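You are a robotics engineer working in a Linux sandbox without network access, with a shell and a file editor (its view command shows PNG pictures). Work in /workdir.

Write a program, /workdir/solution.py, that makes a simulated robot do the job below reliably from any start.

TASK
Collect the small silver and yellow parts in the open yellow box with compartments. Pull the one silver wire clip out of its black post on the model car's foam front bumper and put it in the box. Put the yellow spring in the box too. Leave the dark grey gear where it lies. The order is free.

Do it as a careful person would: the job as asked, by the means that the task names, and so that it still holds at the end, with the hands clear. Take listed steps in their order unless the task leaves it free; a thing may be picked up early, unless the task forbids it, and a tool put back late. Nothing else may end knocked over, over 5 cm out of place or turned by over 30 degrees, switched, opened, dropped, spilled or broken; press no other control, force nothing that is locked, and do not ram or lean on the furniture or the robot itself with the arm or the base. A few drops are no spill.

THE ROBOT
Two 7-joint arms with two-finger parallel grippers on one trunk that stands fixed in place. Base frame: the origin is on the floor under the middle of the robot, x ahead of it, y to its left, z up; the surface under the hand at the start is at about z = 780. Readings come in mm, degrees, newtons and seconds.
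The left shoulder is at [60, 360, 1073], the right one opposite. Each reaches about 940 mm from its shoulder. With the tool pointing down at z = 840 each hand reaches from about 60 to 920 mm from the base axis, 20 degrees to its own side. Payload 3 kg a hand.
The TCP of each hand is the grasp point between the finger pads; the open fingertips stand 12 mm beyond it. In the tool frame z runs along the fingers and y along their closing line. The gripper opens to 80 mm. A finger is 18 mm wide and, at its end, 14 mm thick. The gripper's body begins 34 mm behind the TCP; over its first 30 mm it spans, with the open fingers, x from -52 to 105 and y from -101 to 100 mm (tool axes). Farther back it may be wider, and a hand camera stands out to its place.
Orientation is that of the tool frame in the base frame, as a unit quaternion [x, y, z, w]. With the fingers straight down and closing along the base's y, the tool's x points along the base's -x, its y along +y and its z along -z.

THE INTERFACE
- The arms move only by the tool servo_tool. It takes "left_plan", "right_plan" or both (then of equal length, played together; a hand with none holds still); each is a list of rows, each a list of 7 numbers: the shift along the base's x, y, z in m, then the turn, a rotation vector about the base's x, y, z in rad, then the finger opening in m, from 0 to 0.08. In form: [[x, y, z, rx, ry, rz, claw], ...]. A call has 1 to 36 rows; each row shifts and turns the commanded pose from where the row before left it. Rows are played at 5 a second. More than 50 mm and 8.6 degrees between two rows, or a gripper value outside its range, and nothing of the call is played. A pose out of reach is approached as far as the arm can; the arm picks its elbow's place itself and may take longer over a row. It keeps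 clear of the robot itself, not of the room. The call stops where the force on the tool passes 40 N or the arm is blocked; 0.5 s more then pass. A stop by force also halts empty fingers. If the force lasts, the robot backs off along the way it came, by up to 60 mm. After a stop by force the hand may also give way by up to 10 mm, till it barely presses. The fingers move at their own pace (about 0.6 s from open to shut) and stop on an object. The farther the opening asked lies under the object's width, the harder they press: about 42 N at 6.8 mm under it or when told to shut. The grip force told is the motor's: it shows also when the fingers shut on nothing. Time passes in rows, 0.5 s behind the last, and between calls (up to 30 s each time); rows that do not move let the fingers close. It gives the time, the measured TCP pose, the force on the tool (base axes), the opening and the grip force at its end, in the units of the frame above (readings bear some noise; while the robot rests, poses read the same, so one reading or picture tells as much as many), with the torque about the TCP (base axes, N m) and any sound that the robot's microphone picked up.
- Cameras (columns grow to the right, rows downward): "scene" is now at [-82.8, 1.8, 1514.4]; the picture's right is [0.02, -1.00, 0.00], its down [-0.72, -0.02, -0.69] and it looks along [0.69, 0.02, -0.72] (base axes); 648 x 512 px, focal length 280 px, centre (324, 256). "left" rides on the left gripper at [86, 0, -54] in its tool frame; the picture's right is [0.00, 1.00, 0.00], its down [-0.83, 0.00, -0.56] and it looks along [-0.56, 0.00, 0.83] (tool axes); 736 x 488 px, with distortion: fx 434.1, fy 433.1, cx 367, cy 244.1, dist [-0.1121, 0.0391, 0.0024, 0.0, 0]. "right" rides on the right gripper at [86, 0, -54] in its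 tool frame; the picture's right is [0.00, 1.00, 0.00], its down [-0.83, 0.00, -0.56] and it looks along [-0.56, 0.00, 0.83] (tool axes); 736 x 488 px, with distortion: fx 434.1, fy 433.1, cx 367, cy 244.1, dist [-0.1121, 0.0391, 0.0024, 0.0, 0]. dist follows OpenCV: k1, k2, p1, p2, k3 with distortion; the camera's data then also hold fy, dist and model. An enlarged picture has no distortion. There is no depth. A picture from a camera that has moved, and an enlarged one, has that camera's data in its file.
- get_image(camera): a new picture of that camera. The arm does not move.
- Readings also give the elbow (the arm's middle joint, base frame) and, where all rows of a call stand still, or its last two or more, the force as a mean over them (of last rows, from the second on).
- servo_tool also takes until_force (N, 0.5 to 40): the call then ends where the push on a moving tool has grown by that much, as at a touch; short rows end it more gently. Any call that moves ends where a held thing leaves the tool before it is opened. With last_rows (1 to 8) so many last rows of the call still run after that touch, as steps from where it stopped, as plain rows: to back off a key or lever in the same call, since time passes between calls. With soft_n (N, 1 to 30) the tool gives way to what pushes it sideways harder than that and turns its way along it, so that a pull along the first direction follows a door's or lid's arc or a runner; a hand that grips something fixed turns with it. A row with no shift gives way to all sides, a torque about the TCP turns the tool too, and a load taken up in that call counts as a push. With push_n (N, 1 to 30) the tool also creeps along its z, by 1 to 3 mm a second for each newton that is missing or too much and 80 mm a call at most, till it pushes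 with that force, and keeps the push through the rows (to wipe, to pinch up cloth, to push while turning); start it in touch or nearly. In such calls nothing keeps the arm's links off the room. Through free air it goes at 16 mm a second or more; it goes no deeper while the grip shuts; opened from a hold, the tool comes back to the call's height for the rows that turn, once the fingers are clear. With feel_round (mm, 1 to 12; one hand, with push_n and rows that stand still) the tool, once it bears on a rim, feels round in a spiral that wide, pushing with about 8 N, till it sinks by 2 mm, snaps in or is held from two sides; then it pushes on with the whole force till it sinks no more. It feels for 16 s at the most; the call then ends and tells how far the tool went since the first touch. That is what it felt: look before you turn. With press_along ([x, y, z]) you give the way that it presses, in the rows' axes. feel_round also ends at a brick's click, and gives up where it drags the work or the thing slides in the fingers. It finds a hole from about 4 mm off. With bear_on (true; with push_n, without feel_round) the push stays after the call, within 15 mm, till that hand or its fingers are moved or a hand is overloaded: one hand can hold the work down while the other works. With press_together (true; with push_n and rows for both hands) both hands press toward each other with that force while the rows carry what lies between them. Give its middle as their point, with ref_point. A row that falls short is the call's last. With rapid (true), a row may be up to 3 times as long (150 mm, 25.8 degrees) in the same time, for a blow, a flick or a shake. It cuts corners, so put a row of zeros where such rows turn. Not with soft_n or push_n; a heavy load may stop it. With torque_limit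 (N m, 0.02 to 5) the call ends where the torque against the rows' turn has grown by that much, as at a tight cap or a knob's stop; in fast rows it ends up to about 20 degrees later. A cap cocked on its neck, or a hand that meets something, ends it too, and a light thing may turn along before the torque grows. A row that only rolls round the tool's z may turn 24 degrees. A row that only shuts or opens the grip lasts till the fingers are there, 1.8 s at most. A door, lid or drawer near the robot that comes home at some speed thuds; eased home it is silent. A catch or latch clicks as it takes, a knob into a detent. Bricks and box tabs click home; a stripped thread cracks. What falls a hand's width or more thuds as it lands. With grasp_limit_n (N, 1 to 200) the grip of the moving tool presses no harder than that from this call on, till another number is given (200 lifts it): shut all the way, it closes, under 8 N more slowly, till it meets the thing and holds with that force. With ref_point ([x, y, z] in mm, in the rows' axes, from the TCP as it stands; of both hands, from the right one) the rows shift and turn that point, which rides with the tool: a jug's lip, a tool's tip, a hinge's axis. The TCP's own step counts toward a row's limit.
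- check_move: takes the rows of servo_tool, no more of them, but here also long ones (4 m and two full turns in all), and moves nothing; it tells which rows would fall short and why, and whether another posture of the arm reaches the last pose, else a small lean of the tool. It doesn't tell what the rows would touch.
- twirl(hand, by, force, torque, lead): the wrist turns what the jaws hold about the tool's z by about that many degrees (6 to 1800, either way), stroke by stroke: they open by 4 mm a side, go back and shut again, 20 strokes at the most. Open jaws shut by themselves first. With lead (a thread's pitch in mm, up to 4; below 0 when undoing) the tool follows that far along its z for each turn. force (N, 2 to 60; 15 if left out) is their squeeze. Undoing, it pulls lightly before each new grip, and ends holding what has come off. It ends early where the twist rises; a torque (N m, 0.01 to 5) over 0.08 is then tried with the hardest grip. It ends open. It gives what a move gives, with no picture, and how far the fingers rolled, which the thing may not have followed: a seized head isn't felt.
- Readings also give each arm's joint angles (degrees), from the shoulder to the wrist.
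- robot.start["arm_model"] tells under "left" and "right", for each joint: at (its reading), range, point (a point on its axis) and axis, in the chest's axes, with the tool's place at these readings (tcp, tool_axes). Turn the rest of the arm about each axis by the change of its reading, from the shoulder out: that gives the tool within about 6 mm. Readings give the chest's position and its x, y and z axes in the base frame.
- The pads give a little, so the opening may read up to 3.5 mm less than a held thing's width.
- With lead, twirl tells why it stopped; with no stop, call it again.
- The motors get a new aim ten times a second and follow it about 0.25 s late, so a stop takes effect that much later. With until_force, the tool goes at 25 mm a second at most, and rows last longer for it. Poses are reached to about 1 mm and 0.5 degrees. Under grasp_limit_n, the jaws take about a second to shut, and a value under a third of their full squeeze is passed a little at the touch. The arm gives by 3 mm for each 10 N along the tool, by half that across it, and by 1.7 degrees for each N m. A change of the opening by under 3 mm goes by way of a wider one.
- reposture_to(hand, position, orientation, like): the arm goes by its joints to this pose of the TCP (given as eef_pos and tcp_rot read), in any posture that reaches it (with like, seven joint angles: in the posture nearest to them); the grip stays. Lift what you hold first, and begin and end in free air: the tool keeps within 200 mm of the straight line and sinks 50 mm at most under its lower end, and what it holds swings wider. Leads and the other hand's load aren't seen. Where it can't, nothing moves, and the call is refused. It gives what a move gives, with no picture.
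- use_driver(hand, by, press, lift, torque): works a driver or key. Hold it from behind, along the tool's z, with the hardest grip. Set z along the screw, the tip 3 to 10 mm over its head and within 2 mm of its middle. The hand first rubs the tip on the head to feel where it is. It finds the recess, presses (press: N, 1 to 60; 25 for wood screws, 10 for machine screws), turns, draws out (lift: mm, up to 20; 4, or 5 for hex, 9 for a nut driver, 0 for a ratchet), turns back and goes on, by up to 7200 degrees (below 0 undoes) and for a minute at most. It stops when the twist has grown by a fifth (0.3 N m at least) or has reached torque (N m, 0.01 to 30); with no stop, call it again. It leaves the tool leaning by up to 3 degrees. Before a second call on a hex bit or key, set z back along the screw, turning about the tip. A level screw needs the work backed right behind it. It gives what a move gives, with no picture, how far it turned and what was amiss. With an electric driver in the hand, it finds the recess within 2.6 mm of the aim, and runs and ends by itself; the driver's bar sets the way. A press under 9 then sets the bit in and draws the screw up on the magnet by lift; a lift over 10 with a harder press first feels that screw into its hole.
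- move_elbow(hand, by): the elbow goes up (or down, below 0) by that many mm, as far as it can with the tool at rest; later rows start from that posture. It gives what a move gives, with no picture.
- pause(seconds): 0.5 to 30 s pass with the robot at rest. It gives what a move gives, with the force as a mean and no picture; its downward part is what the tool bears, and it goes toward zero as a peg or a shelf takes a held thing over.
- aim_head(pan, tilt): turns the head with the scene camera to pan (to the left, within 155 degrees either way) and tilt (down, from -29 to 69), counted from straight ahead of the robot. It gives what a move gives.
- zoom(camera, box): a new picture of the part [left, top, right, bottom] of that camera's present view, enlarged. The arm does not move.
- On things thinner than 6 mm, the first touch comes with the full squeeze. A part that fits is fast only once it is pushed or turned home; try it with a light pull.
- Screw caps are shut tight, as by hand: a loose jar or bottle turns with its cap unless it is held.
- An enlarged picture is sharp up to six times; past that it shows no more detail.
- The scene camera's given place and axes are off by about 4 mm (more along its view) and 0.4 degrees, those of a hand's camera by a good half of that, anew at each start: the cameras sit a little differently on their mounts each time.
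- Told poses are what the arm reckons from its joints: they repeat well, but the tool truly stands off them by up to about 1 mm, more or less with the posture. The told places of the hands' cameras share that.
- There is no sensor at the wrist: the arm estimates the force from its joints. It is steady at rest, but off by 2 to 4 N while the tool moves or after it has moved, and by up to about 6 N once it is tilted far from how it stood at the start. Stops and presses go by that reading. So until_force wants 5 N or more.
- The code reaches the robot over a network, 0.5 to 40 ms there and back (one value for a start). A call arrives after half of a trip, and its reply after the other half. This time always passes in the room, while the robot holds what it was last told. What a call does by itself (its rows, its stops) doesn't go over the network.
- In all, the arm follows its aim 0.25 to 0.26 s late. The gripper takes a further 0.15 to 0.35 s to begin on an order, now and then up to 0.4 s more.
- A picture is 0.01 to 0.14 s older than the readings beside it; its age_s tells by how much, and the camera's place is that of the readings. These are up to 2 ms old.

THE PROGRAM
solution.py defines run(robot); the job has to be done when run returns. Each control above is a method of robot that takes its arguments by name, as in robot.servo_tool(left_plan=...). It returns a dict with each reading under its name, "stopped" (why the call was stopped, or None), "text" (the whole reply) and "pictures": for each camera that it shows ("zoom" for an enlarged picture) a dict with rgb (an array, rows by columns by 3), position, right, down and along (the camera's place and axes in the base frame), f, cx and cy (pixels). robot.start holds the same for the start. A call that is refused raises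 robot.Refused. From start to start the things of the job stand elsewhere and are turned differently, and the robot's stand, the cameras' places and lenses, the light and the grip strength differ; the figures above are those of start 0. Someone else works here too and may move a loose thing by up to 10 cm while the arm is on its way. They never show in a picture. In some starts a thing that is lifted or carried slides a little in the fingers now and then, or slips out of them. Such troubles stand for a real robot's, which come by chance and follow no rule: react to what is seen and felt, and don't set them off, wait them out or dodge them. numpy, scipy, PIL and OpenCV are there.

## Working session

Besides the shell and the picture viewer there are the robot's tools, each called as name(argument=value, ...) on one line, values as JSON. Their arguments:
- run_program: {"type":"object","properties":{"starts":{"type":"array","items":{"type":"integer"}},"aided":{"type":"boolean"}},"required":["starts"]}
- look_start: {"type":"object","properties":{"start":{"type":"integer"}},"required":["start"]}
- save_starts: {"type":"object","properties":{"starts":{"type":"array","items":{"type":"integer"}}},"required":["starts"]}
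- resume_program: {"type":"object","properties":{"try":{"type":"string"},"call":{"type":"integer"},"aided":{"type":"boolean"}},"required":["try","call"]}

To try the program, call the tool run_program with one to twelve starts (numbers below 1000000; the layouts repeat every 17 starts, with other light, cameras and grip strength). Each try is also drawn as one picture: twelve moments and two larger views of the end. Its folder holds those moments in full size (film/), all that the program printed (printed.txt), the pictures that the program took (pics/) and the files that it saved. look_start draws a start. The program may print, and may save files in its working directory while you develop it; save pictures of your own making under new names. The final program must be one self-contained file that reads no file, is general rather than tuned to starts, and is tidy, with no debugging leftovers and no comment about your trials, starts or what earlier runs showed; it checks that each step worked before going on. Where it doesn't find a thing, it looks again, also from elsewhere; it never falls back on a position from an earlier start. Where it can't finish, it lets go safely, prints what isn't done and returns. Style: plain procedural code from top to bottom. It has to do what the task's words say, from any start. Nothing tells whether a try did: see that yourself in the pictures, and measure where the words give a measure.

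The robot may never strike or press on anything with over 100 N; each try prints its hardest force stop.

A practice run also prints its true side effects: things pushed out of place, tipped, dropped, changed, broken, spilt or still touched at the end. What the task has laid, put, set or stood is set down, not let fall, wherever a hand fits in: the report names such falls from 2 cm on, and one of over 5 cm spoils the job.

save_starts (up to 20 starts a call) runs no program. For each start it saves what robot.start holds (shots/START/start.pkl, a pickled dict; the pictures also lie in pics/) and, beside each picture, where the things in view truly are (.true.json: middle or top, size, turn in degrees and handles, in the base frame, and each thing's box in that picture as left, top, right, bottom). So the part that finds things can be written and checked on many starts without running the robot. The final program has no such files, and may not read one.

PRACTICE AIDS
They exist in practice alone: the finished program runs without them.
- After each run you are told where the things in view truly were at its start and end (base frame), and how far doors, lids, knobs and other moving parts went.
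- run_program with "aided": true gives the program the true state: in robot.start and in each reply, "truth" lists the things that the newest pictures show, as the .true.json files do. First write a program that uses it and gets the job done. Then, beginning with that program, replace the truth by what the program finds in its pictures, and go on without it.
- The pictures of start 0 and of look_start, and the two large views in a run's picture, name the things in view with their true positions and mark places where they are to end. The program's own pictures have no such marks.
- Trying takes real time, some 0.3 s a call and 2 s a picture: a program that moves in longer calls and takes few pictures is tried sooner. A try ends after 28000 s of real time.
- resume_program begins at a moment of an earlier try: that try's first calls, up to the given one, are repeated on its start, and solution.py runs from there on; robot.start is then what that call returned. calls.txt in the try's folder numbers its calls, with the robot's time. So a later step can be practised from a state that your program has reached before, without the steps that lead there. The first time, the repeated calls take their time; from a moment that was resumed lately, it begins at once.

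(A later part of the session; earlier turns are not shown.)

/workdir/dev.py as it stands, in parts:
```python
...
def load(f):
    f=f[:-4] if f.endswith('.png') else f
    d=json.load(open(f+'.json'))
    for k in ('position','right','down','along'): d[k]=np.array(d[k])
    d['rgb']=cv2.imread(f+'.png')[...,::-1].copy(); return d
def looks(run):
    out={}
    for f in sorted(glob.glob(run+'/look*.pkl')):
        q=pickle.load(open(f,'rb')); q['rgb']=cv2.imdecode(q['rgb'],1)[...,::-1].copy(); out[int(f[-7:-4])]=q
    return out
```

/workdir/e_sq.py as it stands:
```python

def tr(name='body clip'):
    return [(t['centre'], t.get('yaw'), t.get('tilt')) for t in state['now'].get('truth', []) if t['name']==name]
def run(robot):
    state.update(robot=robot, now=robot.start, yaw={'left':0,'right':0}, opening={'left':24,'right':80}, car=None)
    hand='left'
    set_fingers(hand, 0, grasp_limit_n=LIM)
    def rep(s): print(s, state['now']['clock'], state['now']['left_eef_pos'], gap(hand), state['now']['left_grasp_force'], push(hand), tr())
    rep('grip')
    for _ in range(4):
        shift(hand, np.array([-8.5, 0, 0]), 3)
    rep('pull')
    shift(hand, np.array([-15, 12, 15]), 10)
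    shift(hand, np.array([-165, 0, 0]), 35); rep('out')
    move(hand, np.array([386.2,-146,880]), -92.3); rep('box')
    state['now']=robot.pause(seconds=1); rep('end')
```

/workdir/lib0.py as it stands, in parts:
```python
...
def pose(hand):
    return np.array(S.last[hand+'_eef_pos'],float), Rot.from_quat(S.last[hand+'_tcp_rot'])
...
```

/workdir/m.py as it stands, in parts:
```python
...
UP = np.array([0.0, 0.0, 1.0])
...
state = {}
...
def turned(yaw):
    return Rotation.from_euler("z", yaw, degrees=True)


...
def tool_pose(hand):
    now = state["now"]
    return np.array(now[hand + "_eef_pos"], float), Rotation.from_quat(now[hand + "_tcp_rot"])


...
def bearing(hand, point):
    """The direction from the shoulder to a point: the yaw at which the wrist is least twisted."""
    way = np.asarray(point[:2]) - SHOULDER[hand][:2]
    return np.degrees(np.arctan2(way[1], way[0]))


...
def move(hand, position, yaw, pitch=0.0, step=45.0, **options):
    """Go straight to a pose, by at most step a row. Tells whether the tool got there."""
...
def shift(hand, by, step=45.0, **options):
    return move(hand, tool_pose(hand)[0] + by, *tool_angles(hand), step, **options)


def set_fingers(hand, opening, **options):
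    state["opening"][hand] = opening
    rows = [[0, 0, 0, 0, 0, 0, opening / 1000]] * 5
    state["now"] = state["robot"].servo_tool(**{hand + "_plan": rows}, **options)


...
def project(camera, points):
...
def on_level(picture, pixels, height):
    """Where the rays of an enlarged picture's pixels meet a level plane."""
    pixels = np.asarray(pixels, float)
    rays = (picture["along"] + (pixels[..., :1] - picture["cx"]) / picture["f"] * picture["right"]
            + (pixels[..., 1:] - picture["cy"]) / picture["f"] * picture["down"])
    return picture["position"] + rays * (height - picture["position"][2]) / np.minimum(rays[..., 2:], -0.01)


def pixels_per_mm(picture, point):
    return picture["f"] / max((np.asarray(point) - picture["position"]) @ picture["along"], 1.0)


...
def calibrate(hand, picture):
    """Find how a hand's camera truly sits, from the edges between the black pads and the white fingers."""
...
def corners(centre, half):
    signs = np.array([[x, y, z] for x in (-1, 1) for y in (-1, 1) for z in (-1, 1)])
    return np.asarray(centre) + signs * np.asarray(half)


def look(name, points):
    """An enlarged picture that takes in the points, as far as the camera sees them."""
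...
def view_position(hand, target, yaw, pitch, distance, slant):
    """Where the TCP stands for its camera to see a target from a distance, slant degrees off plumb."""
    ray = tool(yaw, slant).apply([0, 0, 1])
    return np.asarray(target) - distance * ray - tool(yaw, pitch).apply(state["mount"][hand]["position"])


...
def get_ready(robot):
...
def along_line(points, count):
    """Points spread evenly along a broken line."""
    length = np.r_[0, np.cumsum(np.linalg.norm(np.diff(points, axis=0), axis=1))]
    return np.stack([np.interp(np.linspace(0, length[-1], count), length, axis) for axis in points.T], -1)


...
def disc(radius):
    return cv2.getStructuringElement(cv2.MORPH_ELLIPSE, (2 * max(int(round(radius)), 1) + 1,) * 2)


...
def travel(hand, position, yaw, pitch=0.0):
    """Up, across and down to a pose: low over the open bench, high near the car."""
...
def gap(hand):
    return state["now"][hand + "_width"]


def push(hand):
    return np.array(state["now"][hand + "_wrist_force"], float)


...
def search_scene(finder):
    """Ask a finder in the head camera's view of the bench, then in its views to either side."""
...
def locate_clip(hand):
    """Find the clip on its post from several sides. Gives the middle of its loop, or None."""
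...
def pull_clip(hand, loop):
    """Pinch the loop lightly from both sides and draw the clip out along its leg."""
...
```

resume_program(try="009_start4", call=26, aided=true)

```text
start 4: the program ran to its end; ended at 54 s after 9 calls; force stops 0; side effects: none; picture: runs/010_start4/film.png
truly, at the start (base frame, mm): front left body pad middle [790.0, 187.0, 922.0], turned to -0.0 degrees (shut -12.0, open 12.0); body clip middle [786.0, 187.0, 912.0], turned -90.0 degrees; parts tray middle [344.0, -124.0, 795.0], turned -2.0 degrees; shock spring middle [520.0, -110.0, 802.0], turned -90.0 degrees; rear left body pad middle [750.0, -284.0, 955.0], turned to -0.0 degrees (shut -12.0, open 12.0); rear left wheel nut middle [700.0, -226.0, 880.0], turned -90.0 degrees; rear left wheel hub middle [712.0, -226.0, 880.0], turned to 0.0 degrees (shut 0.0, open 360.0); rear left wheel middle [722.0, -226.0, 880.0], turned -90.0 degrees; rear left tyre warmer middle [721.0, -226.0, 879.0], turned -90.0 degrees; left battery strap middle [803.0, -115.0, 881.0], turned to -0.0 degrees (shut 0.0, open 100.0); battery pack middle [803.0, -120.0, 867.0], turned -90.0 degrees; black battery plug middle [788.0, -54.0, 888.0], turned -90.0 degrees; front left wheel nut middle [700.0, 104.0, 880.0], turned -90.0 degrees; black battery lead middle [836.0, -31.0, 923.0]; front left wheel hub middle [712.0, 104.0, 880.0], turned to -0.0 degrees (shut 0.0, open 360.0); front left wheel middle [722.0, 104.0, 880.0], turned -90.0 degrees
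truly, at the end (base frame, mm): front left body pad middle [790.0, 187.0, 922.0], turned to 0.2 degrees (shut -12.0, open 12.0); body clip middle [383.0, -94.0, 788.0], turned -27.0 degrees; parts tray middle [344.0, -124.0, 795.0], turned -2.0 degrees; pinion gear middle [460.0, -210.0, 787.0], turned -90.0 degrees; rear left wheel nut middle [700.0, -226.0, 880.0], turned -90.0 degrees; rear left wheel hub middle [711.0, -226.0, 880.0], turned to 0.0 degrees (shut 0.0, open 360.0); rear left wheel middle [722.0, -226.0, 880.0], turned -90.0 degrees; rear left tyre warmer middle [721.0, -226.0, 879.0], turned -90.0 degrees; front left wheel nut middle [700.0, 104.0, 880.0], turned -90.0 degrees; front left wheel hub middle [712.0, 104.0, 880.0], turned to -0.0 degrees (shut 0.0, open 360.0); front left wheel middle [722.0, 104.0, 880.0], turned -90.0 degrees; front left tyre warmer middle [722.0, 104.0, 879.0], turned -90.0 degrees; hex driver middle [697.0, -534.0, 792.0], turned 4.0 degrees; motor fan rotor middle [779.0, 0.0, 876.0], turned to 0.0 degrees (shut 0.0, open 360.0); front left steering knuckle middle [732.0, 104.0, 882.0], turned to 0.0 degrees (shut -18.0, open 18.0); hex driver middle [700.0, -502.0, 792.0], turned 1.0 degrees
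truly, parts that move: front left body pad turns from -12 (shut) to 12 (open) degrees: -0 at the start, -0 to 0.2 on the way, 0.2 at the end; rear left body pad turns from -12 (shut) to 12 (open) degrees: -0 at the start, -0 to -0 on the way, -0 at the end; rear left wheel hub turns from 0 (shut) to 360 (open) degrees: 0 at the start, 0 to 0 on the way, 0 at the end; left battery strap turns from 0 (shut) to 100 (open) degrees: -0 at the start, -0 to -0 on the way, -0 at the end; front left wheel hub turns from 0 (shut) to 360 (open) degrees: -0 at the start, -0 to -0 on the way, -0 at the end; motor fan rotor turns from 0 (shut) to 360 (open) degrees: 0 at the start, 0 to 0 on the way, 0 at the end; front left steering knuckle turns from -18 (shut) to 18 (open) degrees: 0 at the start, 0 to 0 on the way, 0 at the end; middle body pad turns from -4 (shut) to 44 (open) degrees: -0 at the start, -0 to -0 on the way, -0 at the end
grip 38.9 [769.5, 187.0, 917.5] 9.2 5.9 [ 0.7 -1.2  1.2] [([786.0, 187.0, 912.0], -90.0, 90)]
pull 45.1 [736.1, 186.9, 917.2] 9.2 6.4 [1.1 0.4 0.1] [([753.0, 187.0, 912.0], -90.0, 91)]
out 48.5 [556.0, 199.2, 932.0] 9.2 6.2 [1.9 0.  2.4] [([572.0, 199.0, 927.0], -90.0, 90)]
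The left hand was stopped: stopped in row 18 (left hand): the held thing left the tool; the commanded pose is now the measured one
box 52.6 [397.1, -125.3, 883.5] 0.0 0.1 [ 1.3 -1.   1.7] [([383.0, -94.0, 788.0], -27.0, 111)]
end 54.1 [397.4, -124.0, 883.5] 0.0 10.5 [ 0.1 -0.5  1.4] [([383.0, -94.0, 788.0], -27.0, 112)]
```

```bash
cd /workdir && cat > e_shape.py <<'E'

import pickle
def tr(name='body clip'):
    return [t for t in state['now'].get('truth', []) if t['name']==name]
def run(robot):
    state.update(robot=robot, now=robot.start, yaw={'left':0,'right':0}, opening={'left':0,'right':80}, car=None, mount={}, mount_error={})
    hand='left'
    move(hand, np.array([500,200,797.]), 0); set_fingers(hand, 20); shift(hand, UP*100); set_fingers(hand, 80)
    calibrate(hand, robot.get_image(camera=hand)['pictures'][hand])
    out=[]
    c=np.array(tr()[0]['centre']); print(tr())
    for yaw,pitch,dist,slant in ((0,-30,170,0),(90,0,170,60),(-60,0,170,55)):
        move(hand, view_position(hand,c,yaw,pitch,dist,slant), yaw, pitch)
        out.append(look(hand, corners(c,[20,20,2])))
    pickle.dump((out,tr()), open('shape.pkl','wb'))
E
(cat m.py e_sq.py e_shape.py) > solution.py
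```

```text
(no output)
```

resume_program(try="008_start0", call=33, aided=true)

```text
start 0: the program ran to its end; ended at 71 s after 14 calls; force stops 0; side effects: none; picture: runs/011_start0/film.png
truly, at the start (base frame, mm): front left body pad middle [740.0, 187.0, 922.0], turned to -0.0 degrees (shut -12.0, open 12.0); body clip middle [736.0, 187.0, 912.0], turned -90.0 degrees; parts tray middle [382.0, 7.0, 795.0], turned -89.0 degrees; shock spring middle [470.0, -110.0, 802.0], turned -90.0 degrees; rear left body pad middle [700.0, -284.0, 955.0], turned to -0.0 degrees (shut -12.0, open 12.0); rear left wheel nut middle [650.0, -226.0, 880.0], turned -90.0 degrees; rear left wheel hub middle [662.0, -226.0, 880.0], turned to 0.0 degrees (shut 0.0, open 360.0); rear left wheel middle [672.0, -226.0, 880.0], turned -90.0 degrees; rear left tyre warmer middle [671.0, -226.0, 879.0], turned -90.0 degrees; black battery plug middle [738.0, -54.0, 888.0], turned -90.0 degrees; black battery lead middle [786.0, -31.0, 923.0]; left battery strap middle [753.0, -115.0, 881.0], turned to -0.0 degrees (shut 0.0, open 100.0); motor fan rotor middle [729.0, 0.0, 876.0], turned to 0.0 degrees (shut 0.0, open 360.0); dusting brush middle [680.0, 390.0, 791.0], turned -4.0 degrees; battery pack middle [753.0, -120.0, 867.0], turned -90.0 degrees; front left wheel nut middle [650.0, 104.0, 880.0], turned -90.0 degrees
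truly, at the end (base frame, mm): body clip middle [515.0, 201.0, 781.0], turned -89.0 degrees; parts tray middle [382.0, 7.0, 795.0], turned -89.0 degrees; shock spring middle [470.0, -110.0, 802.0], turned -90.0 degrees; leaf crumb middle [621.0, 200.0, 784.0], turned -112.0 degrees; front left wheel middle [672.0, 104.0, 880.0], turned -90.0 degrees; front left tyre warmer middle [672.0, 104.0, 879.0], turned -90.0 degrees; plastic shaving middle [726.0, 221.0, 784.0], turned -140.0 degrees; dusting brush middle [680.0, 390.0, 791.0], turned -4.0 degrees; sponge middle [660.0, 510.0, 796.0]; motor fan rotor middle [729.0, 0.0, 876.0], turned to -0.0 degrees (shut 0.0, open 360.0); hex driver middle [647.0, -534.0, 792.0], turned 4.0 degrees; front left warmer lead middle [791.0, 31.0, 787.0]; hex driver middle [650.0, -502.0, 792.0], turned 1.0 degrees; wheel wrench middle [610.0, -610.0, 793.0], turned -6.0 degrees; hex driver middle [653.0, -470.0, 792.0], turned -2.0 degrees; model race car middle [796.0, -47.0, 949.0], turned -90.0 degrees
truly, parts that move: front left body pad turns from -12 (shut) to 12 (open) degrees: -0 at the start, -0 to 1.8 on the way, 1.7 at the end; rear left body pad turns from -12 (shut) to 12 (open) degrees: -0 at the start, -0 to -0 on the way, -0 at the end; rear left wheel hub turns from 0 (shut) to 360 (open) degrees: 0 at the start, 0 to 0 on the way, 0 at the end; left battery strap turns from 0 (shut) to 100 (open) degrees: -0 at the start, -0 to -0 on the way, -0 at the end; motor fan rotor turns from 0 (shut) to 360 (open) degrees: 0 at the start, 0 to 0 on the way, -0 at the end; front left wheel hub turns from 0 (shut) to 360 (open) degrees: -0 at the start, -0 to -0 on the way, -0 at the end; front left steering knuckle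 turns from -18 (shut) to 18 (open) degrees: 0 at the start, 0 to 0 on the way, 0 at the end; middle body pad turns from -4 (shut) to 44 (open) degrees: -0 at the start, -0 to -0 on the way, -0 at the end
[{'name': 'body clip', 'centre': [515.0, 201.0, 781.0], 'size': [11.0, 7.0, 31.0], 'yaw': -89.0, 'tilt': 81, 'foot_top_z': [773.0, 788.0]}]
```

```bash
cd /workdir && cat > t2.py <<'E'
import pickle,cv2,numpy as np
from m import *
out,T=pickle.load(open('runs/011_start0/shape.pkl','rb'))
c=np.array(T[0]['centre']); k=20
g=np.stack(np.meshgrid(np.arange(-22,22,1/k),np.arange(-10,10,1/k)),-1)
ims=[]
for p in out:
    P=np.dstack([g+c[:2],np.full(g.shape[:2],780.7)])
    px=project(p,P).astype(np.float32)
    im=cv2.remap(p['rgb'],px[...,0],px[...,1],cv2.INTER_LINEAR)
    for x in range(-20,21,5): cv2.line(im,(int((x+22)*k),0),(int((x+22)*k),400),(255,0,0),1); cv2.putText(im,str(x),(int((x+22)*k)+2,12),0,0.4,(255,255,0))
    for y in range(-5,6,5): cv2.line(im,(0,int((y+10)*k)),(880,int((y+10)*k)),(255,0,0),1); cv2.putText(im,str(y),(2,int((y+10)*k)-2),0,0.4,(255,255,0))
    ims.append(im); print(p['position']-c)
cv2.imwrite('v/a.png',np.vstack(ims)[...,::-1])
E
python3 t2.py
```

```text
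[ -1.42170846  -0.7964651  170.58347111]
[   0.39389544 -147.50436406   85.10479919]
[-72.29813716 119.65255976  97.09827013]
```

View /workdir/v/a.png

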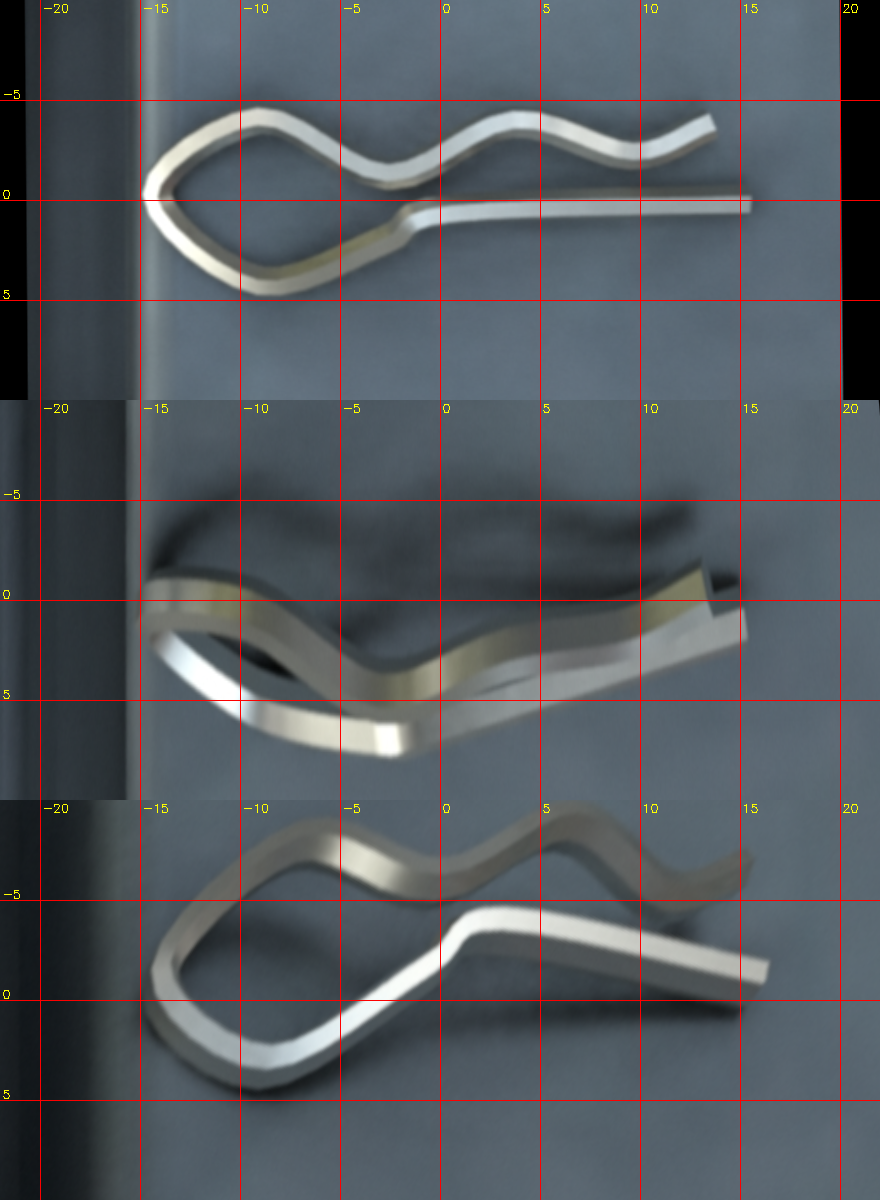

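```bash
cd /workdir && cat > lying.py <<'E'
from m import *
CLIP_WIRE = np.array([[13.6, -3.8], [9.8, -2.3], [4.0, -4.0], [-2.5, -1.2], [-9.0, -4.1], [-12.3, -2.6],
                      [-14.4, -0.2], [-12.3, 2.3], [-8.7, 4.2], [-2.2, 1.6], [-1.2, 0.7], [15.5, 0.2]])

def lying_clip(yaw, face):
    x, y = along_line(CLIP_WIRE, 48).T
    z = np.interp(x, (-14.5, -2.3, 15.5), (0.6, 3.6, 0.6) if face > 0 else (5.5, 0.6, 0.6))
    return turned(yaw).apply(np.c_[x, face * y, z])

def from_above(picture, middle, reach, fine):
    axis = np.arange(-reach, reach + 0.01, 1 / fine)
    places = middle + np.stack(np.meshgrid(axis, axis, [0], indexing="ij"), -1)[:, :, 0]
    pixels = project(picture, places).astype(np.float32)
    blur = max(0.25 * pixels_per_mm(picture, middle), 0.3)
    rgb = cv2.GaussianBlur(picture["rgb"].astype(np.float32), (0, 0), blur)
    return places, cv2.remap(rgb, pixels, None, cv2.INTER_LINEAR, borderMode=cv2.BORDER_REPLICATE)

def find_lying_clip(picture, middle, reach, GAIN=6, SIDE_=1.5, dbg=False):
    fine, edge = 2.5, 50
    places, image = from_above(picture, middle, reach + edge / fine, fine)
    light = np.log(image + 15)
    ridges = []
    for angle in np.radians(np.arange(0, 180, 22.5)):
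        step = SIDE_ * fine * np.array([np.cos(angle), -np.sin(angle)])
        sides = [cv2.warpAffine(light, np.c_[np.eye(2), sign * step], light.shape[1::-1]) for sign in (-1, 1)]
        ridges.append(np.tanh(GAIN * np.maximum(light - np.maximum(*sides), 0).max(2)))
    ridges = np.array([cv2.dilate(ridge, disc(1)) for ridge in ridges])
    clutter = cv2.blur(ridges.mean(0), (90, 90))[edge:-edge, edge:-edge]
    lean = (middle - picture["position"])[:2] / (picture["position"][2] - middle[2])
    size = len(places) - 2 * edge
    best = (-1, None)
    for face in (1, -1):
        for yaw in np.arange(0, 360, 6.0):
            wire = lying_clip(yaw, face)
            wire = wire[:, :2] + wire[:, 2:] * lean
            tangent = np.gradient(wire, axis=0)
            kinds = np.round(np.degrees(np.arctan2(tangent[:, 1], tangent[:, 0])) / 22.5).astype(int) % 8
            cells = np.round(wire * fine).astype(int) + edge
            score = sum(ridges[kind, i:i + size, j:j + size] for kind, (i, j) in zip(kinds, cells)) / len(wire) - clutter
            i, j = np.unravel_index(score.argmax(), score.shape)
            if score[i, j] > best[0]:
                best = (score[i, j], np.r_[places[i + edge, j + edge, :2], yaw, face])
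    return best
E
cat > t3.py <<'E'
import glob,dev,time
from lying import *
np.set_printoptions(precision=1,suppress=True)
for r in sorted(glob.glob('runs/00[89]_*')):
    L=dev.looks(r); s=r[5:]+' '
    for k,p in L.items():
        if p['name']=='scene' or p['box'] is None or p['position'][2]<1040 or p['along'][2]>-0.85: continue
        c=on_level(p,[368,244],783)
        if np.linalg.norm(c[:2]-p['box'][:2])>40: continue
        t=time.time(); sc,pose=find_lying_clip(p,np.r_[p['box'][:2],783.],95)
        T=np.array(p['T']['body clip'][0]); 
        s+=f"| {k} {sc:.2f} "+(f"e{np.linalg.norm(pose[:2]-T[:2]):.1f} f{pose[3]:.0f}" if T[2]<800 else 'neg')+' '
    print(s, f'{time.time()-t:.1f}s')
E
python3 t3.py
```

```text
008_start0 | 45 0.77 e1.3 f1 | 68 0.76 e1.6 f1 | 80 0.68 e1.1 f1  1.0s
008_start2 | 45 0.73 e1.4 f1 | 73 0.83 e1.0 f1  0.9s
008_start3 | 45 0.78 e1.4 f1 | 72 0.83 e2.0 f1  0.9s
009_start1 | 39 0.70 e0.6 f-1 | 61 0.71 e0.7 f-1  1.0s
009_start10 | 45 0.71 e1.7 f1 | 72 0.78 e1.2 f1  1.0s
009_start4 | 39 0.63 e1.6 f1 | 66 0.68 e0.5 f1  0.9s
009_start5 | 45 0.84 e1.4 f1 | 72 0.84 e3.3 f1  0.9s
009_start6 | 45 0.81 e0.9 f1 | 72 0.82 e1.1 f1  1.1s
009_start7 | 45 0.85 e1.6 f1 | 72 0.84 e1.4 f1  0.9s
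009_start8 | 45 0.81 e1.3 f1 | 72 0.81 e1.6 f1  0.9s
009_start9 | 45 0.63 e2.2 f1 | 72 0.65 e2.3 f1  0.9s
```

```bash
cd /workdir && cat > t4.py <<'E'
import glob,dev,time
from lying import *
s=''
for r in sorted(glob.glob('runs/00[89]_*')):
    L=dev.looks(r); p=L[10]; c=on_level(p,[368,244],783)
    sc,pose=find_lying_clip(p,c,95); s+=f'{sc:.2f} '
print(s)
E
python3 t4.py
cat > e_drop.py <<'E'

import pickle
np.set_printoptions(precision=1,suppress=True)
LOG=open('log.txt','w')
def P(*a): print(*a,file=LOG,flush=True)
def tr(name='body clip'):
    t=[t for t in state['now'].get('truth', []) if t['name']==name]
    return np.array(t[0]['centre']) if t else None
def keep(p,tag,out):
    q=dict(p); q['rgb']=cv2.imencode('.jpg', p['rgb'][..., ::-1], [1, 97])[1]; q['name']=tag; q['T']=tr(); out.append(1)
    pickle.dump(q,open(f'look{len(out):03d}.pkl','wb'))
def run(robot):
    global CLIP_SQUEEZE
    CLIP_SQUEEZE=6
    get_ready(robot); state.update(car=None, box=None); hand='left'; out=[]
    state['car']=search_scene(find_car); box=search_scene(find_box); hub=state['car']['hub']
    rng=np.random.default_rng(int(abs(box[0])*1000))
    loop=locate_clip(hand); P('pull',pull_clip(hand,loop),gap(hand),state['now']['left_grasp_force'])
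    for k in range(4):
        while True:
            at=np.array([rng.uniform(340,hub[0]-75),rng.uniform(0,400),880.])
            if k==1: at[0]=hub[0]-65; at[1]=hub[1]+rng.uniform(130,170)
            if np.linalg.norm(at[:2]-box[:2])>190 or k==1: break
        travel(hand,at,rng.uniform(-40,40)); shift(hand,np.zeros(3)); set_fingers(hand,30); 
        mid=np.r_[tool_pose(hand)[0][:2],780.]; yaw=bearing(hand,mid)
        travel(hand,view_position(hand,mid,yaw,-15,300,8),yaw,-15)
        p=look(hand,corners(mid,[105,105,1])); keep(p,'far',out)
        sc,pose=find_lying_clip(p,mid,95); T=tr(); P(k,'far',round(sc,2),pose,T,'from',mid)
        if T is None: continue
        if np.linalg.norm(pose[:2]-T[:2])>6: pose[:2]=T[:2]
        for again in range(2):
            easy=bearing(hand,pose); yaw=easy+(pose[2]-easy+90)%180-90
            at=np.r_[pose[:2],780.]+turned(pose[2]).apply([-5,0,0])
            if again: break
            set_fingers(hand,18); travel(hand,at+UP*65,yaw)
            p=look(hand,corners([*pose[:2],780],[40,40,1])); keep(p,'near',out)
            sc,pose=find_lying_clip(p,np.r_[pose[:2],780.],20); P(k,'near',round(sc,2),pose)
        move(hand,at+UP*22,yaw,step=15)
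        move(hand,at+UP*8,yaw,step=2,until_force=5); P(' touch',tool_pose(hand)[0],push(hand),state['now']['stopped'] is not None)
        set_fingers(hand,0,grasp_limit_n=6); P(' shut',gap(hand),state['now']['left_grasp_force'],push(hand),tool_pose(hand)[0][2],tr())
        shift(hand,UP*85,20); P(' up',gap(hand),state['now']['left_grasp_force'],tr()-tool_pose(hand)[0])
        if tr()[2]<800: break
E
(cat m.py; sed 1d lying.py; cat e_drop.py) > solution.py
```

```text
0.42 0.46 0.61 0.58 0.50 0.54 0.57 0.54 0.60 0.58 0.45 
```

run_program(starts=[11,12,13,14], aided=true)

```text
start 11: the program ran to its end; ended at 155 s after 94 calls; force stops 7, the hardest at 53 N; side effects: warmer fl was pushed out of place; car was pushed out of place; wheel fl was pushed out of place; nut fl was pushed out of place; warmer fl came off; warmer fr came off; picture: runs/012_start11/film.png
truly, at the start (base frame, mm): front left body pad middle [790.0, 137.0, 922.0], turned to -0.0 degrees (shut -12.0, open 12.0); body clip middle [786.0, 137.0, 912.0], turned -90.0 degrees; parts tray middle [408.0, 225.0, 795.0], turned -19.0 degrees; shock spring middle [520.0, -160.0, 802.0], turned -90.0 degrees; rear left body pad middle [750.0, -334.0, 955.0], turned to -0.0 degrees (shut -12.0, open 12.0); rear left wheel nut middle [700.0, -276.0, 880.0], turned -90.0 degrees; rear left wheel hub middle [711.0, -276.0, 880.0], turned to 0.0 degrees (shut 0.0, open 360.0); rear left wheel middle [722.0, -276.0, 880.0], turned -90.0 degrees; rear left tyre warmer middle [721.0, -276.0, 879.0], turned -90.0 degrees; socket screw middle [419.0, 278.0, 786.0], turned 163.0 degrees; socket screw middle [471.0, 256.0, 786.0], turned -14.0 degrees; socket screw middle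 [428.0, 207.0, 786.0], turned 143.0 degrees; socket screw middle [459.0, 200.0, 786.0], turned -3.0 degrees; black battery plug middle [788.0, -104.0, 888.0], turned -90.0 degrees; left battery strap middle [803.0, -165.0, 881.0], turned to -0.0 degrees (shut 0.0, open 100.0); socket screw middle [373.0, 206.0, 786.0], turned 48.0 degrees
truly, at the end (base frame, mm): front left body pad middle [785.0, 201.0, 871.0], turned to 12.0 degrees (shut -12.0, open 12.0); parts tray middle [408.0, 225.0, 795.0], turned -19.0 degrees; shock spring middle [520.0, -160.0, 802.0], turned -90.0 degrees; front left steering knuckle middle [740.0, 106.0, 850.0], turned to 17.2 degrees (shut -18.0, open 18.0); front left wheel middle [731.0, 101.0, 849.0], turned -65.0 degrees; front left wheel hub middle [722.0, 96.0, 850.0], turned to 17.5 degrees (shut 0.0, open 360.0); front left wheel nut middle [712.0, 92.0, 851.0], turned -65.0 degrees; front left tyre warmer middle [708.0, 90.0, 848.0], turned -63.0 degrees; dusting brush middle [730.0, 340.0, 791.0], turned -4.0 degrees; motor fan rotor middle [803.0, 10.0, 865.0], turned to 0.6 degrees (shut 0.0, open 360.0); model race car middle [876.0, -9.0, 945.0], turned -81.0 degrees; front right steering knuckle middle [973.0, 141.0, 845.0], turned to -3.8 degrees (shut -18.0, open 18.0); front right wheel middle [983.0, 141.0, 843.0], turned -85.0 degrees; front right tyre warmer middle [988.0, 140.0, 842.0], turned -84.0 degrees; black battery lead middle [863.0, -1.0, 916.0]; front left warmer lead middle [839.0, -6.0, 787.0]
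truly, parts that move: front left body pad turns from -12 (shut) to 12 (open) degrees: -0 at the start, -11 to 12 on the way, 12 at the end; rear left body pad turns from -12 (shut) to 12 (open) degrees: -0 at the start, -0 to -0 on the way, -0 at the end; rear left wheel hub turns from 0 (shut) to 360 (open) degrees: 0 at the start, 0 to 0 on the way, 0 at the end; left battery strap turns from 0 (shut) to 100 (open) degrees: -0 at the start, -0 to -0 on the way, -0 at the end; motor fan rotor turns from 0 (shut) to 360 (open) degrees: 0 at the start, 0 to 0.6 on the way, 0.6 at the end; front left wheel hub turns from 0 (shut) to 360 (open) degrees: -0 at the start, -18 to 19.9 on the way, 17.5 at the end; front left steering knuckle turns from -18 (shut) to 18 (open) degrees: 0 at the start, -0.5 to 17.2 on the way, 17.2 at the end; middle body pad turns from -4 (shut) to 44 (open) degrees: -0 at the start, -0 to -0 on the way, -0 at the end
The left hand was stopped: stopped in row 5 (left hand): the held thing left the tool; the commanded pose is now the measured one
The left hand was stopped: stopped in row 6 (left hand): the force on the tool passed its limit at 40 N (the readings are from after the stop); the commanded pose is now the measured one
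The left hand was stopped: stopped in row 11 (left hand): the force on the tool passed its limit at 52 N (the readings are from after the stop); the commanded pose is now the measured one
The left hand was stopped: stopped in row 2 (left hand): the force on the tool changed by as much as was asked; the commanded pose now lies on the row's line, as far along as the tool got
The left hand was stopped: stopped in row 9 (left hand): the force on the tool passed its limit at 44 N (the readings are from after the stop); the commanded pose is now the measured one
The left hand was stopped: stopped in row 1 (left hand): the force on the tool changed by as much as was asked; the commanded pose now lies on the row's line, as far along as the tool got
The left hand was stopped: stopped in row 6 (left hand): the force on the tool passed its limit at 50 N (the readings are from after the stop); the commanded pose is now the measured one
The left hand was stopped: stopped in row 5 (left hand): the force on the tool passed its limit at 42 N (the readings are from after the stop); the commanded pose is now the measured one
The left hand was stopped: stopped in row 6 (left hand): the force on the tool changed by as much as was asked; the commanded pose now lies on the row's line, as far along as the tool got
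The left hand was stopped: stopped in row 6 (left hand): the force on the tool passed its limit at 53 N (the readings are from after the stop); the commanded pose is now the measured one
The left hand was stopped: stopped in row 13 (left hand): the force on the tool passed its limit at 40 N (the readings are from after the stop); the commanded pose is now the measured one
The left hand was stopped: stopped in row 3 (left hand): the force on the tool changed by as much as was asked; the commanded pose now lies on the row's line, as far along as the tool got
The left hand was stopped: stopped in row 3 (left hand): the held thing left the tool; the commanded pose is now the measured one

start 12: the program ran to its end; ended at 94 s after 61 calls; force stops 0; side effects: none; picture: runs/012_start12/film.png
truly, at the start (base frame, mm): front left body pad middle [790.0, 87.0, 922.0], turned to -0.0 degrees (shut -12.0, open 12.0); body clip middle [786.0, 87.0, 912.0], turned -90.0 degrees; parts tray middle [428.0, -19.0, 795.0], turned -13.0 degrees; shock spring middle [520.0, -210.0, 802.0], turned -90.0 degrees; rear left body pad middle [750.0, -384.0, 955.0], turned to -0.0 degrees (shut -12.0, open 12.0); rear left wheel nut middle [700.0, -326.0, 880.0], turned -90.0 degrees; rear left wheel hub middle [711.0, -326.0, 880.0], turned to 0.0 degrees (shut 0.0, open 360.0); rear left wheel middle [722.0, -326.0, 880.0], turned -90.0 degrees; rear left tyre warmer middle [721.0, -326.0, 879.0], turned -90.0 degrees; black battery plug middle [788.0, -154.0, 888.0], turned -90.0 degrees; left battery strap middle [803.0, -215.0, 881.0], turned to -0.0 degrees (shut 0.0, open 100.0); black battery lead middle [836.0, -131.0, 923.0]; motor fan rotor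 middle [779.0, -100.0, 876.0], turned to 0.0 degrees (shut 0.0, open 360.0); battery pack middle [803.0, -220.0, 867.0], turned -90.0 degrees; front left wheel nut middle [700.0, 4.0, 880.0], turned -90.0 degrees; front left wheel hub middle [712.0, 4.0, 880.0], turned to -0.0 degrees (shut 0.0, open 360.0)
truly, at the end (base frame, mm): front left body pad middle [793.0, 90.0, 922.0], turned to 1.0 degrees (shut -12.0, open 12.0); body clip middle [654.0, 160.0, 787.0], turned 164.0 degrees; parts tray middle [428.0, -19.0, 795.0], turned -13.0 degrees; shock spring middle [520.0, -210.0, 802.0], turned -90.0 degrees; leaf crumb middle [671.0, 100.0, 784.0], turned -112.0 degrees; front left wheel nut middle [702.0, 9.0, 880.0], turned -91.0 degrees; front left wheel hub middle [713.0, 9.0, 880.0], turned to -2.7 degrees (shut 0.0, open 360.0); front left wheel middle [724.0, 8.0, 880.0], turned -91.0 degrees; front left tyre warmer middle [723.0, 8.0, 879.0], turned -91.0 degrees; front left steering knuckle middle [734.0, 8.0, 882.0], turned to -0.0 degrees (shut -18.0, open 18.0); dusting brush middle [730.0, 290.0, 791.0], turned -4.0 degrees; socket screw middle [487.0, 19.0, 786.0], turned -8.0 degrees; front right body pad middle [913.0, 88.0, 922.0], turned to -0.0 degrees (shut -12.0, open 12.0); sponge middle [710.0, 410.0, 796.0]; motor fan rotor middle [779.0, -97.0, 876.0], turned to 0.0 degrees (shut 0.0, open 360.0); front left warmer lead middle [841.0, -68.0, 788.0]
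truly, parts that move: front left body pad turns from -12 (shut) to 12 (open) degrees: -0 at the start, -0 to 1 on the way, 1 at the end; rear left body pad turns from -12 (shut) to 12 (open) degrees: -0 at the start, -0 to -0 on the way, -0 at the end; rear left wheel hub turns from 0 (shut) to 360 (open) degrees: 0 at the start, 0 to 0 on the way, 0 at the end; left battery strap turns from 0 (shut) to 100 (open) degrees: -0 at the start, -0 to -0 on the way, -0 at the end; motor fan rotor turns from 0 (shut) to 360 (open) degrees: 0 at the start, 0 to 0 on the way, 0 at the end; front left wheel hub turns from 0 (shut) to 360 (open) degrees: -0 at the start, -2.8 to -0 on the way, -2.7 at the end; front left steering knuckle turns from -18 (shut) to 18 (open) degrees: 0 at the start, 0 to 0 on the way, -0 at the end; car power button slides from 0 (shut) to 2 (open) mm: -0 at the start, -0 to -0 on the way, -0 at the end
The left hand was stopped: stopped in row 8 (left hand): the force on the tool changed by as much as was asked; the commanded pose now lies on the row's line, as far along as the tool got
The left hand was stopped: stopped in row 7 (left hand): the force on the tool changed by as much as was asked; the commanded pose now lies on the row's line, as far along as the tool got

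start 13: the program ran to its end; ended at 160 s after 101 calls; force stops 1, the hardest at 40 N; side effects: clip is still touched; picture: runs/012_start13/film.png
truly, at the start (base frame, mm): front left body pad middle [840.0, 137.0, 922.0], turned to -0.0 degrees (shut -12.0, open 12.0); body clip middle [836.0, 137.0, 912.0], turned -90.0 degrees; parts tray middle [488.0, 160.0, 795.0], turned 118.0 degrees; shock spring middle [570.0, -160.0, 802.0], turned -90.0 degrees; rear left body pad middle [800.0, -334.0, 955.0], turned to -0.0 degrees (shut -12.0, open 12.0); socket screw middle [486.0, 186.0, 786.0], turned -81.0 degrees; socket screw middle [468.0, 213.0, 786.0], turned 134.0 degrees; socket screw middle [527.0, 149.0, 786.0], turned -176.0 degrees; rear left wheel nut middle [750.0, -276.0, 880.0], turned -90.0 degrees; rear left wheel hub middle [761.0, -276.0, 880.0], turned to 0.0 degrees (shut 0.0, open 360.0); rear left wheel middle [772.0, -276.0, 880.0], turned -90.0 degrees; rear left tyre warmer middle [771.0, -276.0, 879.0], turned -90.0 degrees; socket screw middle [487.0, 92.0, 786.0], turned -131.0 degrees; black battery plug middle [838.0, -104.0, 888.0], turned -90.0 degrees; left battery strap middle [853.0, -165.0, 881.0], turned to -0.0 degrees (shut 0.0, open 100.0); black battery lead middle [886.0, -81.0, 923.0]
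truly, at the end (base frame, mm): front left body pad middle [840.0, 136.0, 922.0], turned to 7.2 degrees (shut -12.0, open 12.0); body clip middle [468.0, 341.0, 876.0], turned -40.0 degrees; parts tray middle [488.0, 160.0, 795.0], turned 118.0 degrees; shock spring middle [570.0, -160.0, 802.0], turned -90.0 degrees; socket screw middle [468.0, 213.0, 786.0], turned 134.0 degrees; socket screw middle [486.0, 186.0, 786.0], turned -81.0 degrees; socket screw middle [527.0, 149.0, 786.0], turned -176.0 degrees; socket screw middle [487.0, 92.0, 786.0], turned -131.0 degrees; sponge middle [760.0, 460.0, 796.0]; dusting brush middle [780.0, 340.0, 791.0], turned -4.0 degrees; plastic shaving middle [826.0, 171.0, 784.0], turned -140.0 degrees; front left wheel middle [772.0, 54.0, 880.0], turned -90.0 degrees; front left tyre warmer middle [772.0, 54.0, 879.0], turned -90.0 degrees; hex driver middle [747.0, -584.0, 792.0], turned 4.0 degrees; hex driver middle [750.0, -552.0, 792.0], turned 1.0 degrees; pinion gear middle [510.0, -260.0, 787.0], turned -90.0 degrees
truly, parts that move: front left body pad turns from -12 (shut) to 12 (open) degrees: -0 at the start, -0 to 7.2 on the way, 7.2 at the end; rear left body pad turns from -12 (shut) to 12 (open) degrees: -0 at the start, -0 to -0 on the way, -0 at the end; rear left wheel hub turns from 0 (shut) to 360 (open) degrees: 0 at the start, 0 to 0 on the way, 0 at the end; left battery strap turns from 0 (shut) to 100 (open) degrees: -0 at the start, -0 to -0 on the way, -0 at the end; motor fan rotor turns from 0 (shut) to 360 (open) degrees: 0 at the start, 0 to 0 on the way, 0 at the end; front left wheel hub turns from 0 (shut) to 360 (open) degrees: -0 at the start, -0 to -0 on the way, -0 at the end; front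 left steering knuckle turns from -18 (shut) to 18 (open) degrees: 0 at the start, 0 to 0 on the way, 0 at the end; car power button slides from 0 (shut) to 2 (open) mm: -0 at the start, -0 to -0 on the way, -0 at the end
The left hand was stopped: stopped in row 8 (left hand): the held thing left the tool; the commanded pose is now the measured one
The left hand was stopped: stopped in row 7 (left hand): the force on the tool changed by as much as was asked; the commanded pose now lies on the row's line, as far along as the tool got
The left hand was stopped: stopped in row 6 (left hand): the force on the tool changed by as much as was asked; the commanded pose now lies on the row's line, as far along as the tool got
The left hand was stopped: stopped in row 5 (left hand): the held thing left the tool; the commanded pose is now the measured one
The left hand was stopped: stopped in row 7 (left hand): the force on the tool changed by as much as was asked; the commanded pose now lies on the row's line, as far along as the tool got
The left hand was stopped: stopped in row 7 (left hand): the force on the tool passed its limit at 40 N (the readings are from after the stop); the commanded pose is now the measured one

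start 14: the program ran to its end; ended at 158 s after 94 calls; force stops 0; side effects: clip is still touched; picture: runs/012_start14/film.png
truly, at the start (base frame, mm): front left body pad middle [790.0, 187.0, 922.0], turned to -0.0 degrees (shut -12.0, open 12.0); body clip middle [786.0, 187.0, 912.0], turned -90.0 degrees; parts tray middle [499.0, 105.0, 795.0], turned -84.0 degrees; shock spring middle [520.0, -110.0, 802.0], turned -90.0 degrees; rear left body pad middle [750.0, -284.0, 955.0], turned to -0.0 degrees (shut -12.0, open 12.0); rear left wheel nut middle [700.0, -226.0, 880.0], turned -90.0 degrees; rear left wheel hub middle [712.0, -226.0, 880.0], turned to 0.0 degrees (shut 0.0, open 360.0); rear left wheel middle [722.0, -226.0, 880.0], turned -90.0 degrees; rear left tyre warmer middle [722.0, -226.0, 879.0], turned -90.0 degrees; black battery plug middle [789.0, -54.0, 888.0], turned -90.0 degrees; left battery strap middle [804.0, -115.0, 881.0], turned to -0.0 degrees (shut 0.0, open 100.0); black battery lead middle [836.0, -31.0, 923.0]; battery pack middle [804.0, -120.0, 867.0], turned -90.0 degrees; motor fan rotor middle [779.0, 0.0, 876.0], turned to 0.0 degrees (shut 0.0, open 360.0); socket screw middle [526.0, 167.0, 786.0], turned 27.0 degrees; socket screw middle [467.0, 129.0, 786.0], turned -18.0 degrees
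truly, at the end (base frame, mm): front left body pad middle [804.0, 187.0, 922.0], turned to 0.3 degrees (shut -12.0, open 12.0); body clip middle [461.0, 315.0, 880.0], turned -18.0 degrees; parts tray middle [499.0, 105.0, 795.0], turned -84.0 degrees; shock spring middle [520.0, -110.0, 802.0], turned -90.0 degrees; socket screw middle [526.0, 167.0, 786.0], turned 27.0 degrees; socket screw middle [467.0, 129.0, 786.0], turned -18.0 degrees; socket screw middle [551.0, 117.0, 786.0], turned 98.0 degrees; socket screw middle [491.0, 80.0, 786.0], turned 77.0 degrees; socket screw middle [497.0, 48.0, 786.0], turned -69.0 degrees; socket screw middle [553.0, 61.0, 786.0], turned -79.0 degrees; dusting brush middle [730.0, 390.0, 791.0], turned -4.0 degrees; sponge middle [710.0, 510.0, 796.0]; front left wheel nut middle [711.0, 112.0, 880.0], turned -100.0 degrees; front left wheel hub middle [722.0, 110.0, 880.0], turned to 24.5 degrees (shut 0.0, open 360.0); front left wheel middle [732.0, 108.0, 880.0], turned -100.0 degrees; front left tyre warmer middle [732.0, 109.0, 879.0], turned -100.0 degrees
truly, parts that move: front left body pad turns from -12 (shut) to 12 (open) degrees: -0 at the start, -0 to 0.3 on the way, 0.3 at the end; rear left body pad turns from -12 (shut) to 12 (open) degrees: -0 at the start, -0 to -0 on the way, -0 at the end; rear left wheel hub turns from 0 (shut) to 360 (open) degrees: 0 at the start, 0 to 0 on the way, 0 at the end; left battery strap turns from 0 (shut) to 100 (open) degrees: -0 at the start, -0 to -0 on the way, -0 at the end; motor fan rotor turns from 0 (shut) to 360 (open) degrees: 0 at the start, 0 to 0 on the way, -0 at the end; right battery strap turns from 0 (shut) to 100 (open) degrees: -0 at the start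, -0 to -0 on the way, -0 at the end; front left wheel hub turns from 0 (shut) to 360 (open) degrees: -0 at the start, -11.6 to 24.5 on the way, 24.5 at the end; front left steering knuckle turns from -18 (shut) to 18 (open) degrees: 0 at the start, -7.1 to 0 on the way, -7.1 at the end
The left hand was stopped: stopped in row 9 (left hand): the held thing left the tool; the commanded pose is now the measured one
The left hand was stopped: stopped in row 7 (left hand): the force on the tool changed by as much as was asked; the commanded pose now lies on the row's line, as far along as the tool got
The left hand was stopped: stopped in row 2 (left hand): the force on the tool changed by as much as was asked; the commanded pose now lies on the row's line, as far along as the tool got
The left hand was stopped: stopped in row 7 (left hand): the force on the tool changed by as much as was asked; the commanded pose now lies on the row's line, as far along as the tool got
The left hand was stopped: stopped in row 8 (left hand): the force on the tool changed by as much as was asked; the commanded pose now lies on the row's line, as far along as the tool got
```

```bash
cd /workdir && for r in runs/012_*; do echo $r; cat $r/log.txt; done
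```

```text
runs/012_start11
pull False 19.9 0.1
0 far 0.23 [548.7  72.9 276.    1. ] [789. 137. 912.] from [540.5  11.5 780. ]
0 near 0.39 [806.6 121.8 198.   -1. ]
 touch [800.3 153.2 862.9] [-0.5  4.   5. ] True
 shut 0.0 14.1 [0.3 1.6 5.9] 864.0 [789. 177. 854.]
 up 0.0 14.4 [-15.4  19.4 -36.3]
1 far 0.35 [549.3 137.9  84.   -1. ] [785. 169. 912.] from [633.1 205.3 780. ]
1 near 0.36 [800.2 152.6 198.   -1. ]
 touch [786.3 162.3 848.5] [-1.5  2.   5.8] True
 shut 0.0 23.1 [-2.1  4.2  7.4] 848.9 [786. 187. 859.]
 up 0.0 22.7 [  1.1  26.6 -72.8]
2 far 0.08 [299.9  63.1 132.    1. ] [786. 187. 860.] from [394.9   0.9 780. ]
2 near 0.12 [805.2 167.4   0.    1. ]
 touch [799.4 183.3 868.5] [-0.3  0.6  1.9] True
 shut 0.0 2.5 [ 0.  -1.5  0.4] 868.1 [775. 191. 859.]
 up 0.0 1.5 [-23.1   8.2 -95. ]
3 far 0.38 [549.5 430.6 276.    1. ] [776. 191. 859.] from [618.9 335.6 780. ]
3 near 0.11 [761.6 209.   36.   -1. ]
 touch [773.4 205.1 857. ] [ 0.2 -0.2  2.8] True
 shut 15.6 5.6 [-1.7  1.6  1.2] 856.4 [777. 201. 860.]
 up 9.6 1.4 [ 5.6 -2.9  1.3]
runs/012_start12
pull True 9.1 5.9
0 far 0.74 [548.5 167.2 330.   -1. ] [548. 167. 783.] from [531.9 170.6 780. ]
0 near 0.76 [548.9 167.2 324.   -1. ]
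 touch [544.5 170.2 792.3] [-1.4 -0.4 -0.1] True
 shut 1.0 27.9 [-2.   0.5 -0.2] 792.5 [555. 167. 783.]
 up 1.0 27.9 [10.7 -4.2 -9.6]
1 far 0.9 [655.1 159.   72.   -1. ] [654. 160. 787.] from [630.1 177.2 780. ]
1 near 0.69 [654.7 158.2  78.   -1. ]
 touch [654.9 152.8 798.9] [-0.7  0.3  5.9] True
 shut 0.0 6.1 [-1.1 -1.   6.3] 798.6 [654. 160. 787.]
 up 0.0 5.5 [  1.2   6.1 -92.8]
runs/012_start13
pull True 0.0 0.1
0 far 0.37 [436.7 202.6  36.    1. ] [593. 223. 783.] from [341.7 293.6 780. ]
0 near 0.75 [593.  222.2 126.   -1. ]
 touch [596.2 218.1 792.4] [-1.   0.7  0.2] True
 shut 1.6 8.2 [-1.9  1.   0.4] 792.6 [594. 226. 783.]
 up 1.6 8.1 [ -2.1   8.1 -10. ]
1 far 0.84 [677.3 217.  126.    1. ] [677. 217. 784.] from [693.5 217.2 780. ]
1 near 0.77 [680.1 215.8 132.    1. ]
 touch [683.4 212.2 795.4] [-1.7  0.   1.4] True
 shut 8.6 18.5 [-1.9 -0.1  1.1] 795.4 [679. 218. 784.]
 up 8.6 18.8 [ -4.8   5.8 -11.4]
2 far 0.78 [563.6 462.2  78.   -1. ] [564. 462. 784.] from [492.6 398.8 780. ]
2 near 0.68 [563.2 462.2  84.   -1. ]
 touch [563.  456.7 792.6] [-0.9  0.8 -0.2] True
 shut 8.1 17.4 [-0.6  0.3 -0.4] 792.6 [560. 464. 785.]
 up 8.1 17.7 [-3.   6.7 -7.2]
3 far 0.86 [464.9 339.9 270.   -1. ] [465. 341. 784.] from [475.9 368.9 780. ]
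3 near 0.72 [466.1 339.9 270.   -1. ]
 touch [466.4 344.5 792.4] [-0.7  0.   0.9] True
 shut 2.7 6.5 [-0.6  0.3  0.1] 792.5 [468. 340. 792.]
 up 2.7 7.2 [ 1.4 -3.7 -1.2]
runs/012_start14
pull True 8.7 15.3
0 far 0.57 [356.4 221.7 168.    1. ] [355. 223. 781.] from [355.8 308.3 780. ]
0 near 0.61 [356.  222.5 168.    1. ]
 touch [360.9 221.7 792.3] [0.4 1.3 0.6] True
 shut 1.7 6.8 [ 0.6  1.2 -0.6] 792.3 [353. 226. 787.]
 up 1.4 6.5 [-7.4  4.4 -5.4]
1 far 0.27 [736.7 367.1 342.   -1. ] [ 660.  262. 1005.] from [641.7 272.9 780. ]
1 near 0.06 [676.  253.2 192.    1. ]
 touch [680.9 255.8 802. ] [ 0.6  1.7 -1.1] True
 shut 8.4 6.8 [ 0.8  1.1 -1.1] 802.0 [673. 256. 803.]
 up 8.4 5.6 [-8.7  0.3  1.5]
2 far 0.22 [619.3 396.8  84.    1. ] [ 543.  294. 1006.] from [524.3 304.2 780. ]
2 near 0.2 [539.8 308.4 276.    1. ]
 touch [539.6 313.9 792.2] [-0.6  0.6 -1. ] True
 shut 8.1 26.1 [-0.1  0.5 -1.7] 792.2 [540. 323. 794.]
 up 8.1 26.8 [1.  9.2 2.3]
3 far 0.05 [343.  348.2  72.    1. ] [ 453.  338. 1006.] from [434.  347.2 780. ]
3 near 0.04 [463.8 318.  264.   -1. ]
 touch [464.4 322.3 792.3] [0.2 1.3 0.6] True
 shut 8.1 19.6 [ 0.2  0.8 -1.1] 792.3 [462. 315. 795.]
 up 8.1 19.6 [-2.7 -8.   3.4]
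```

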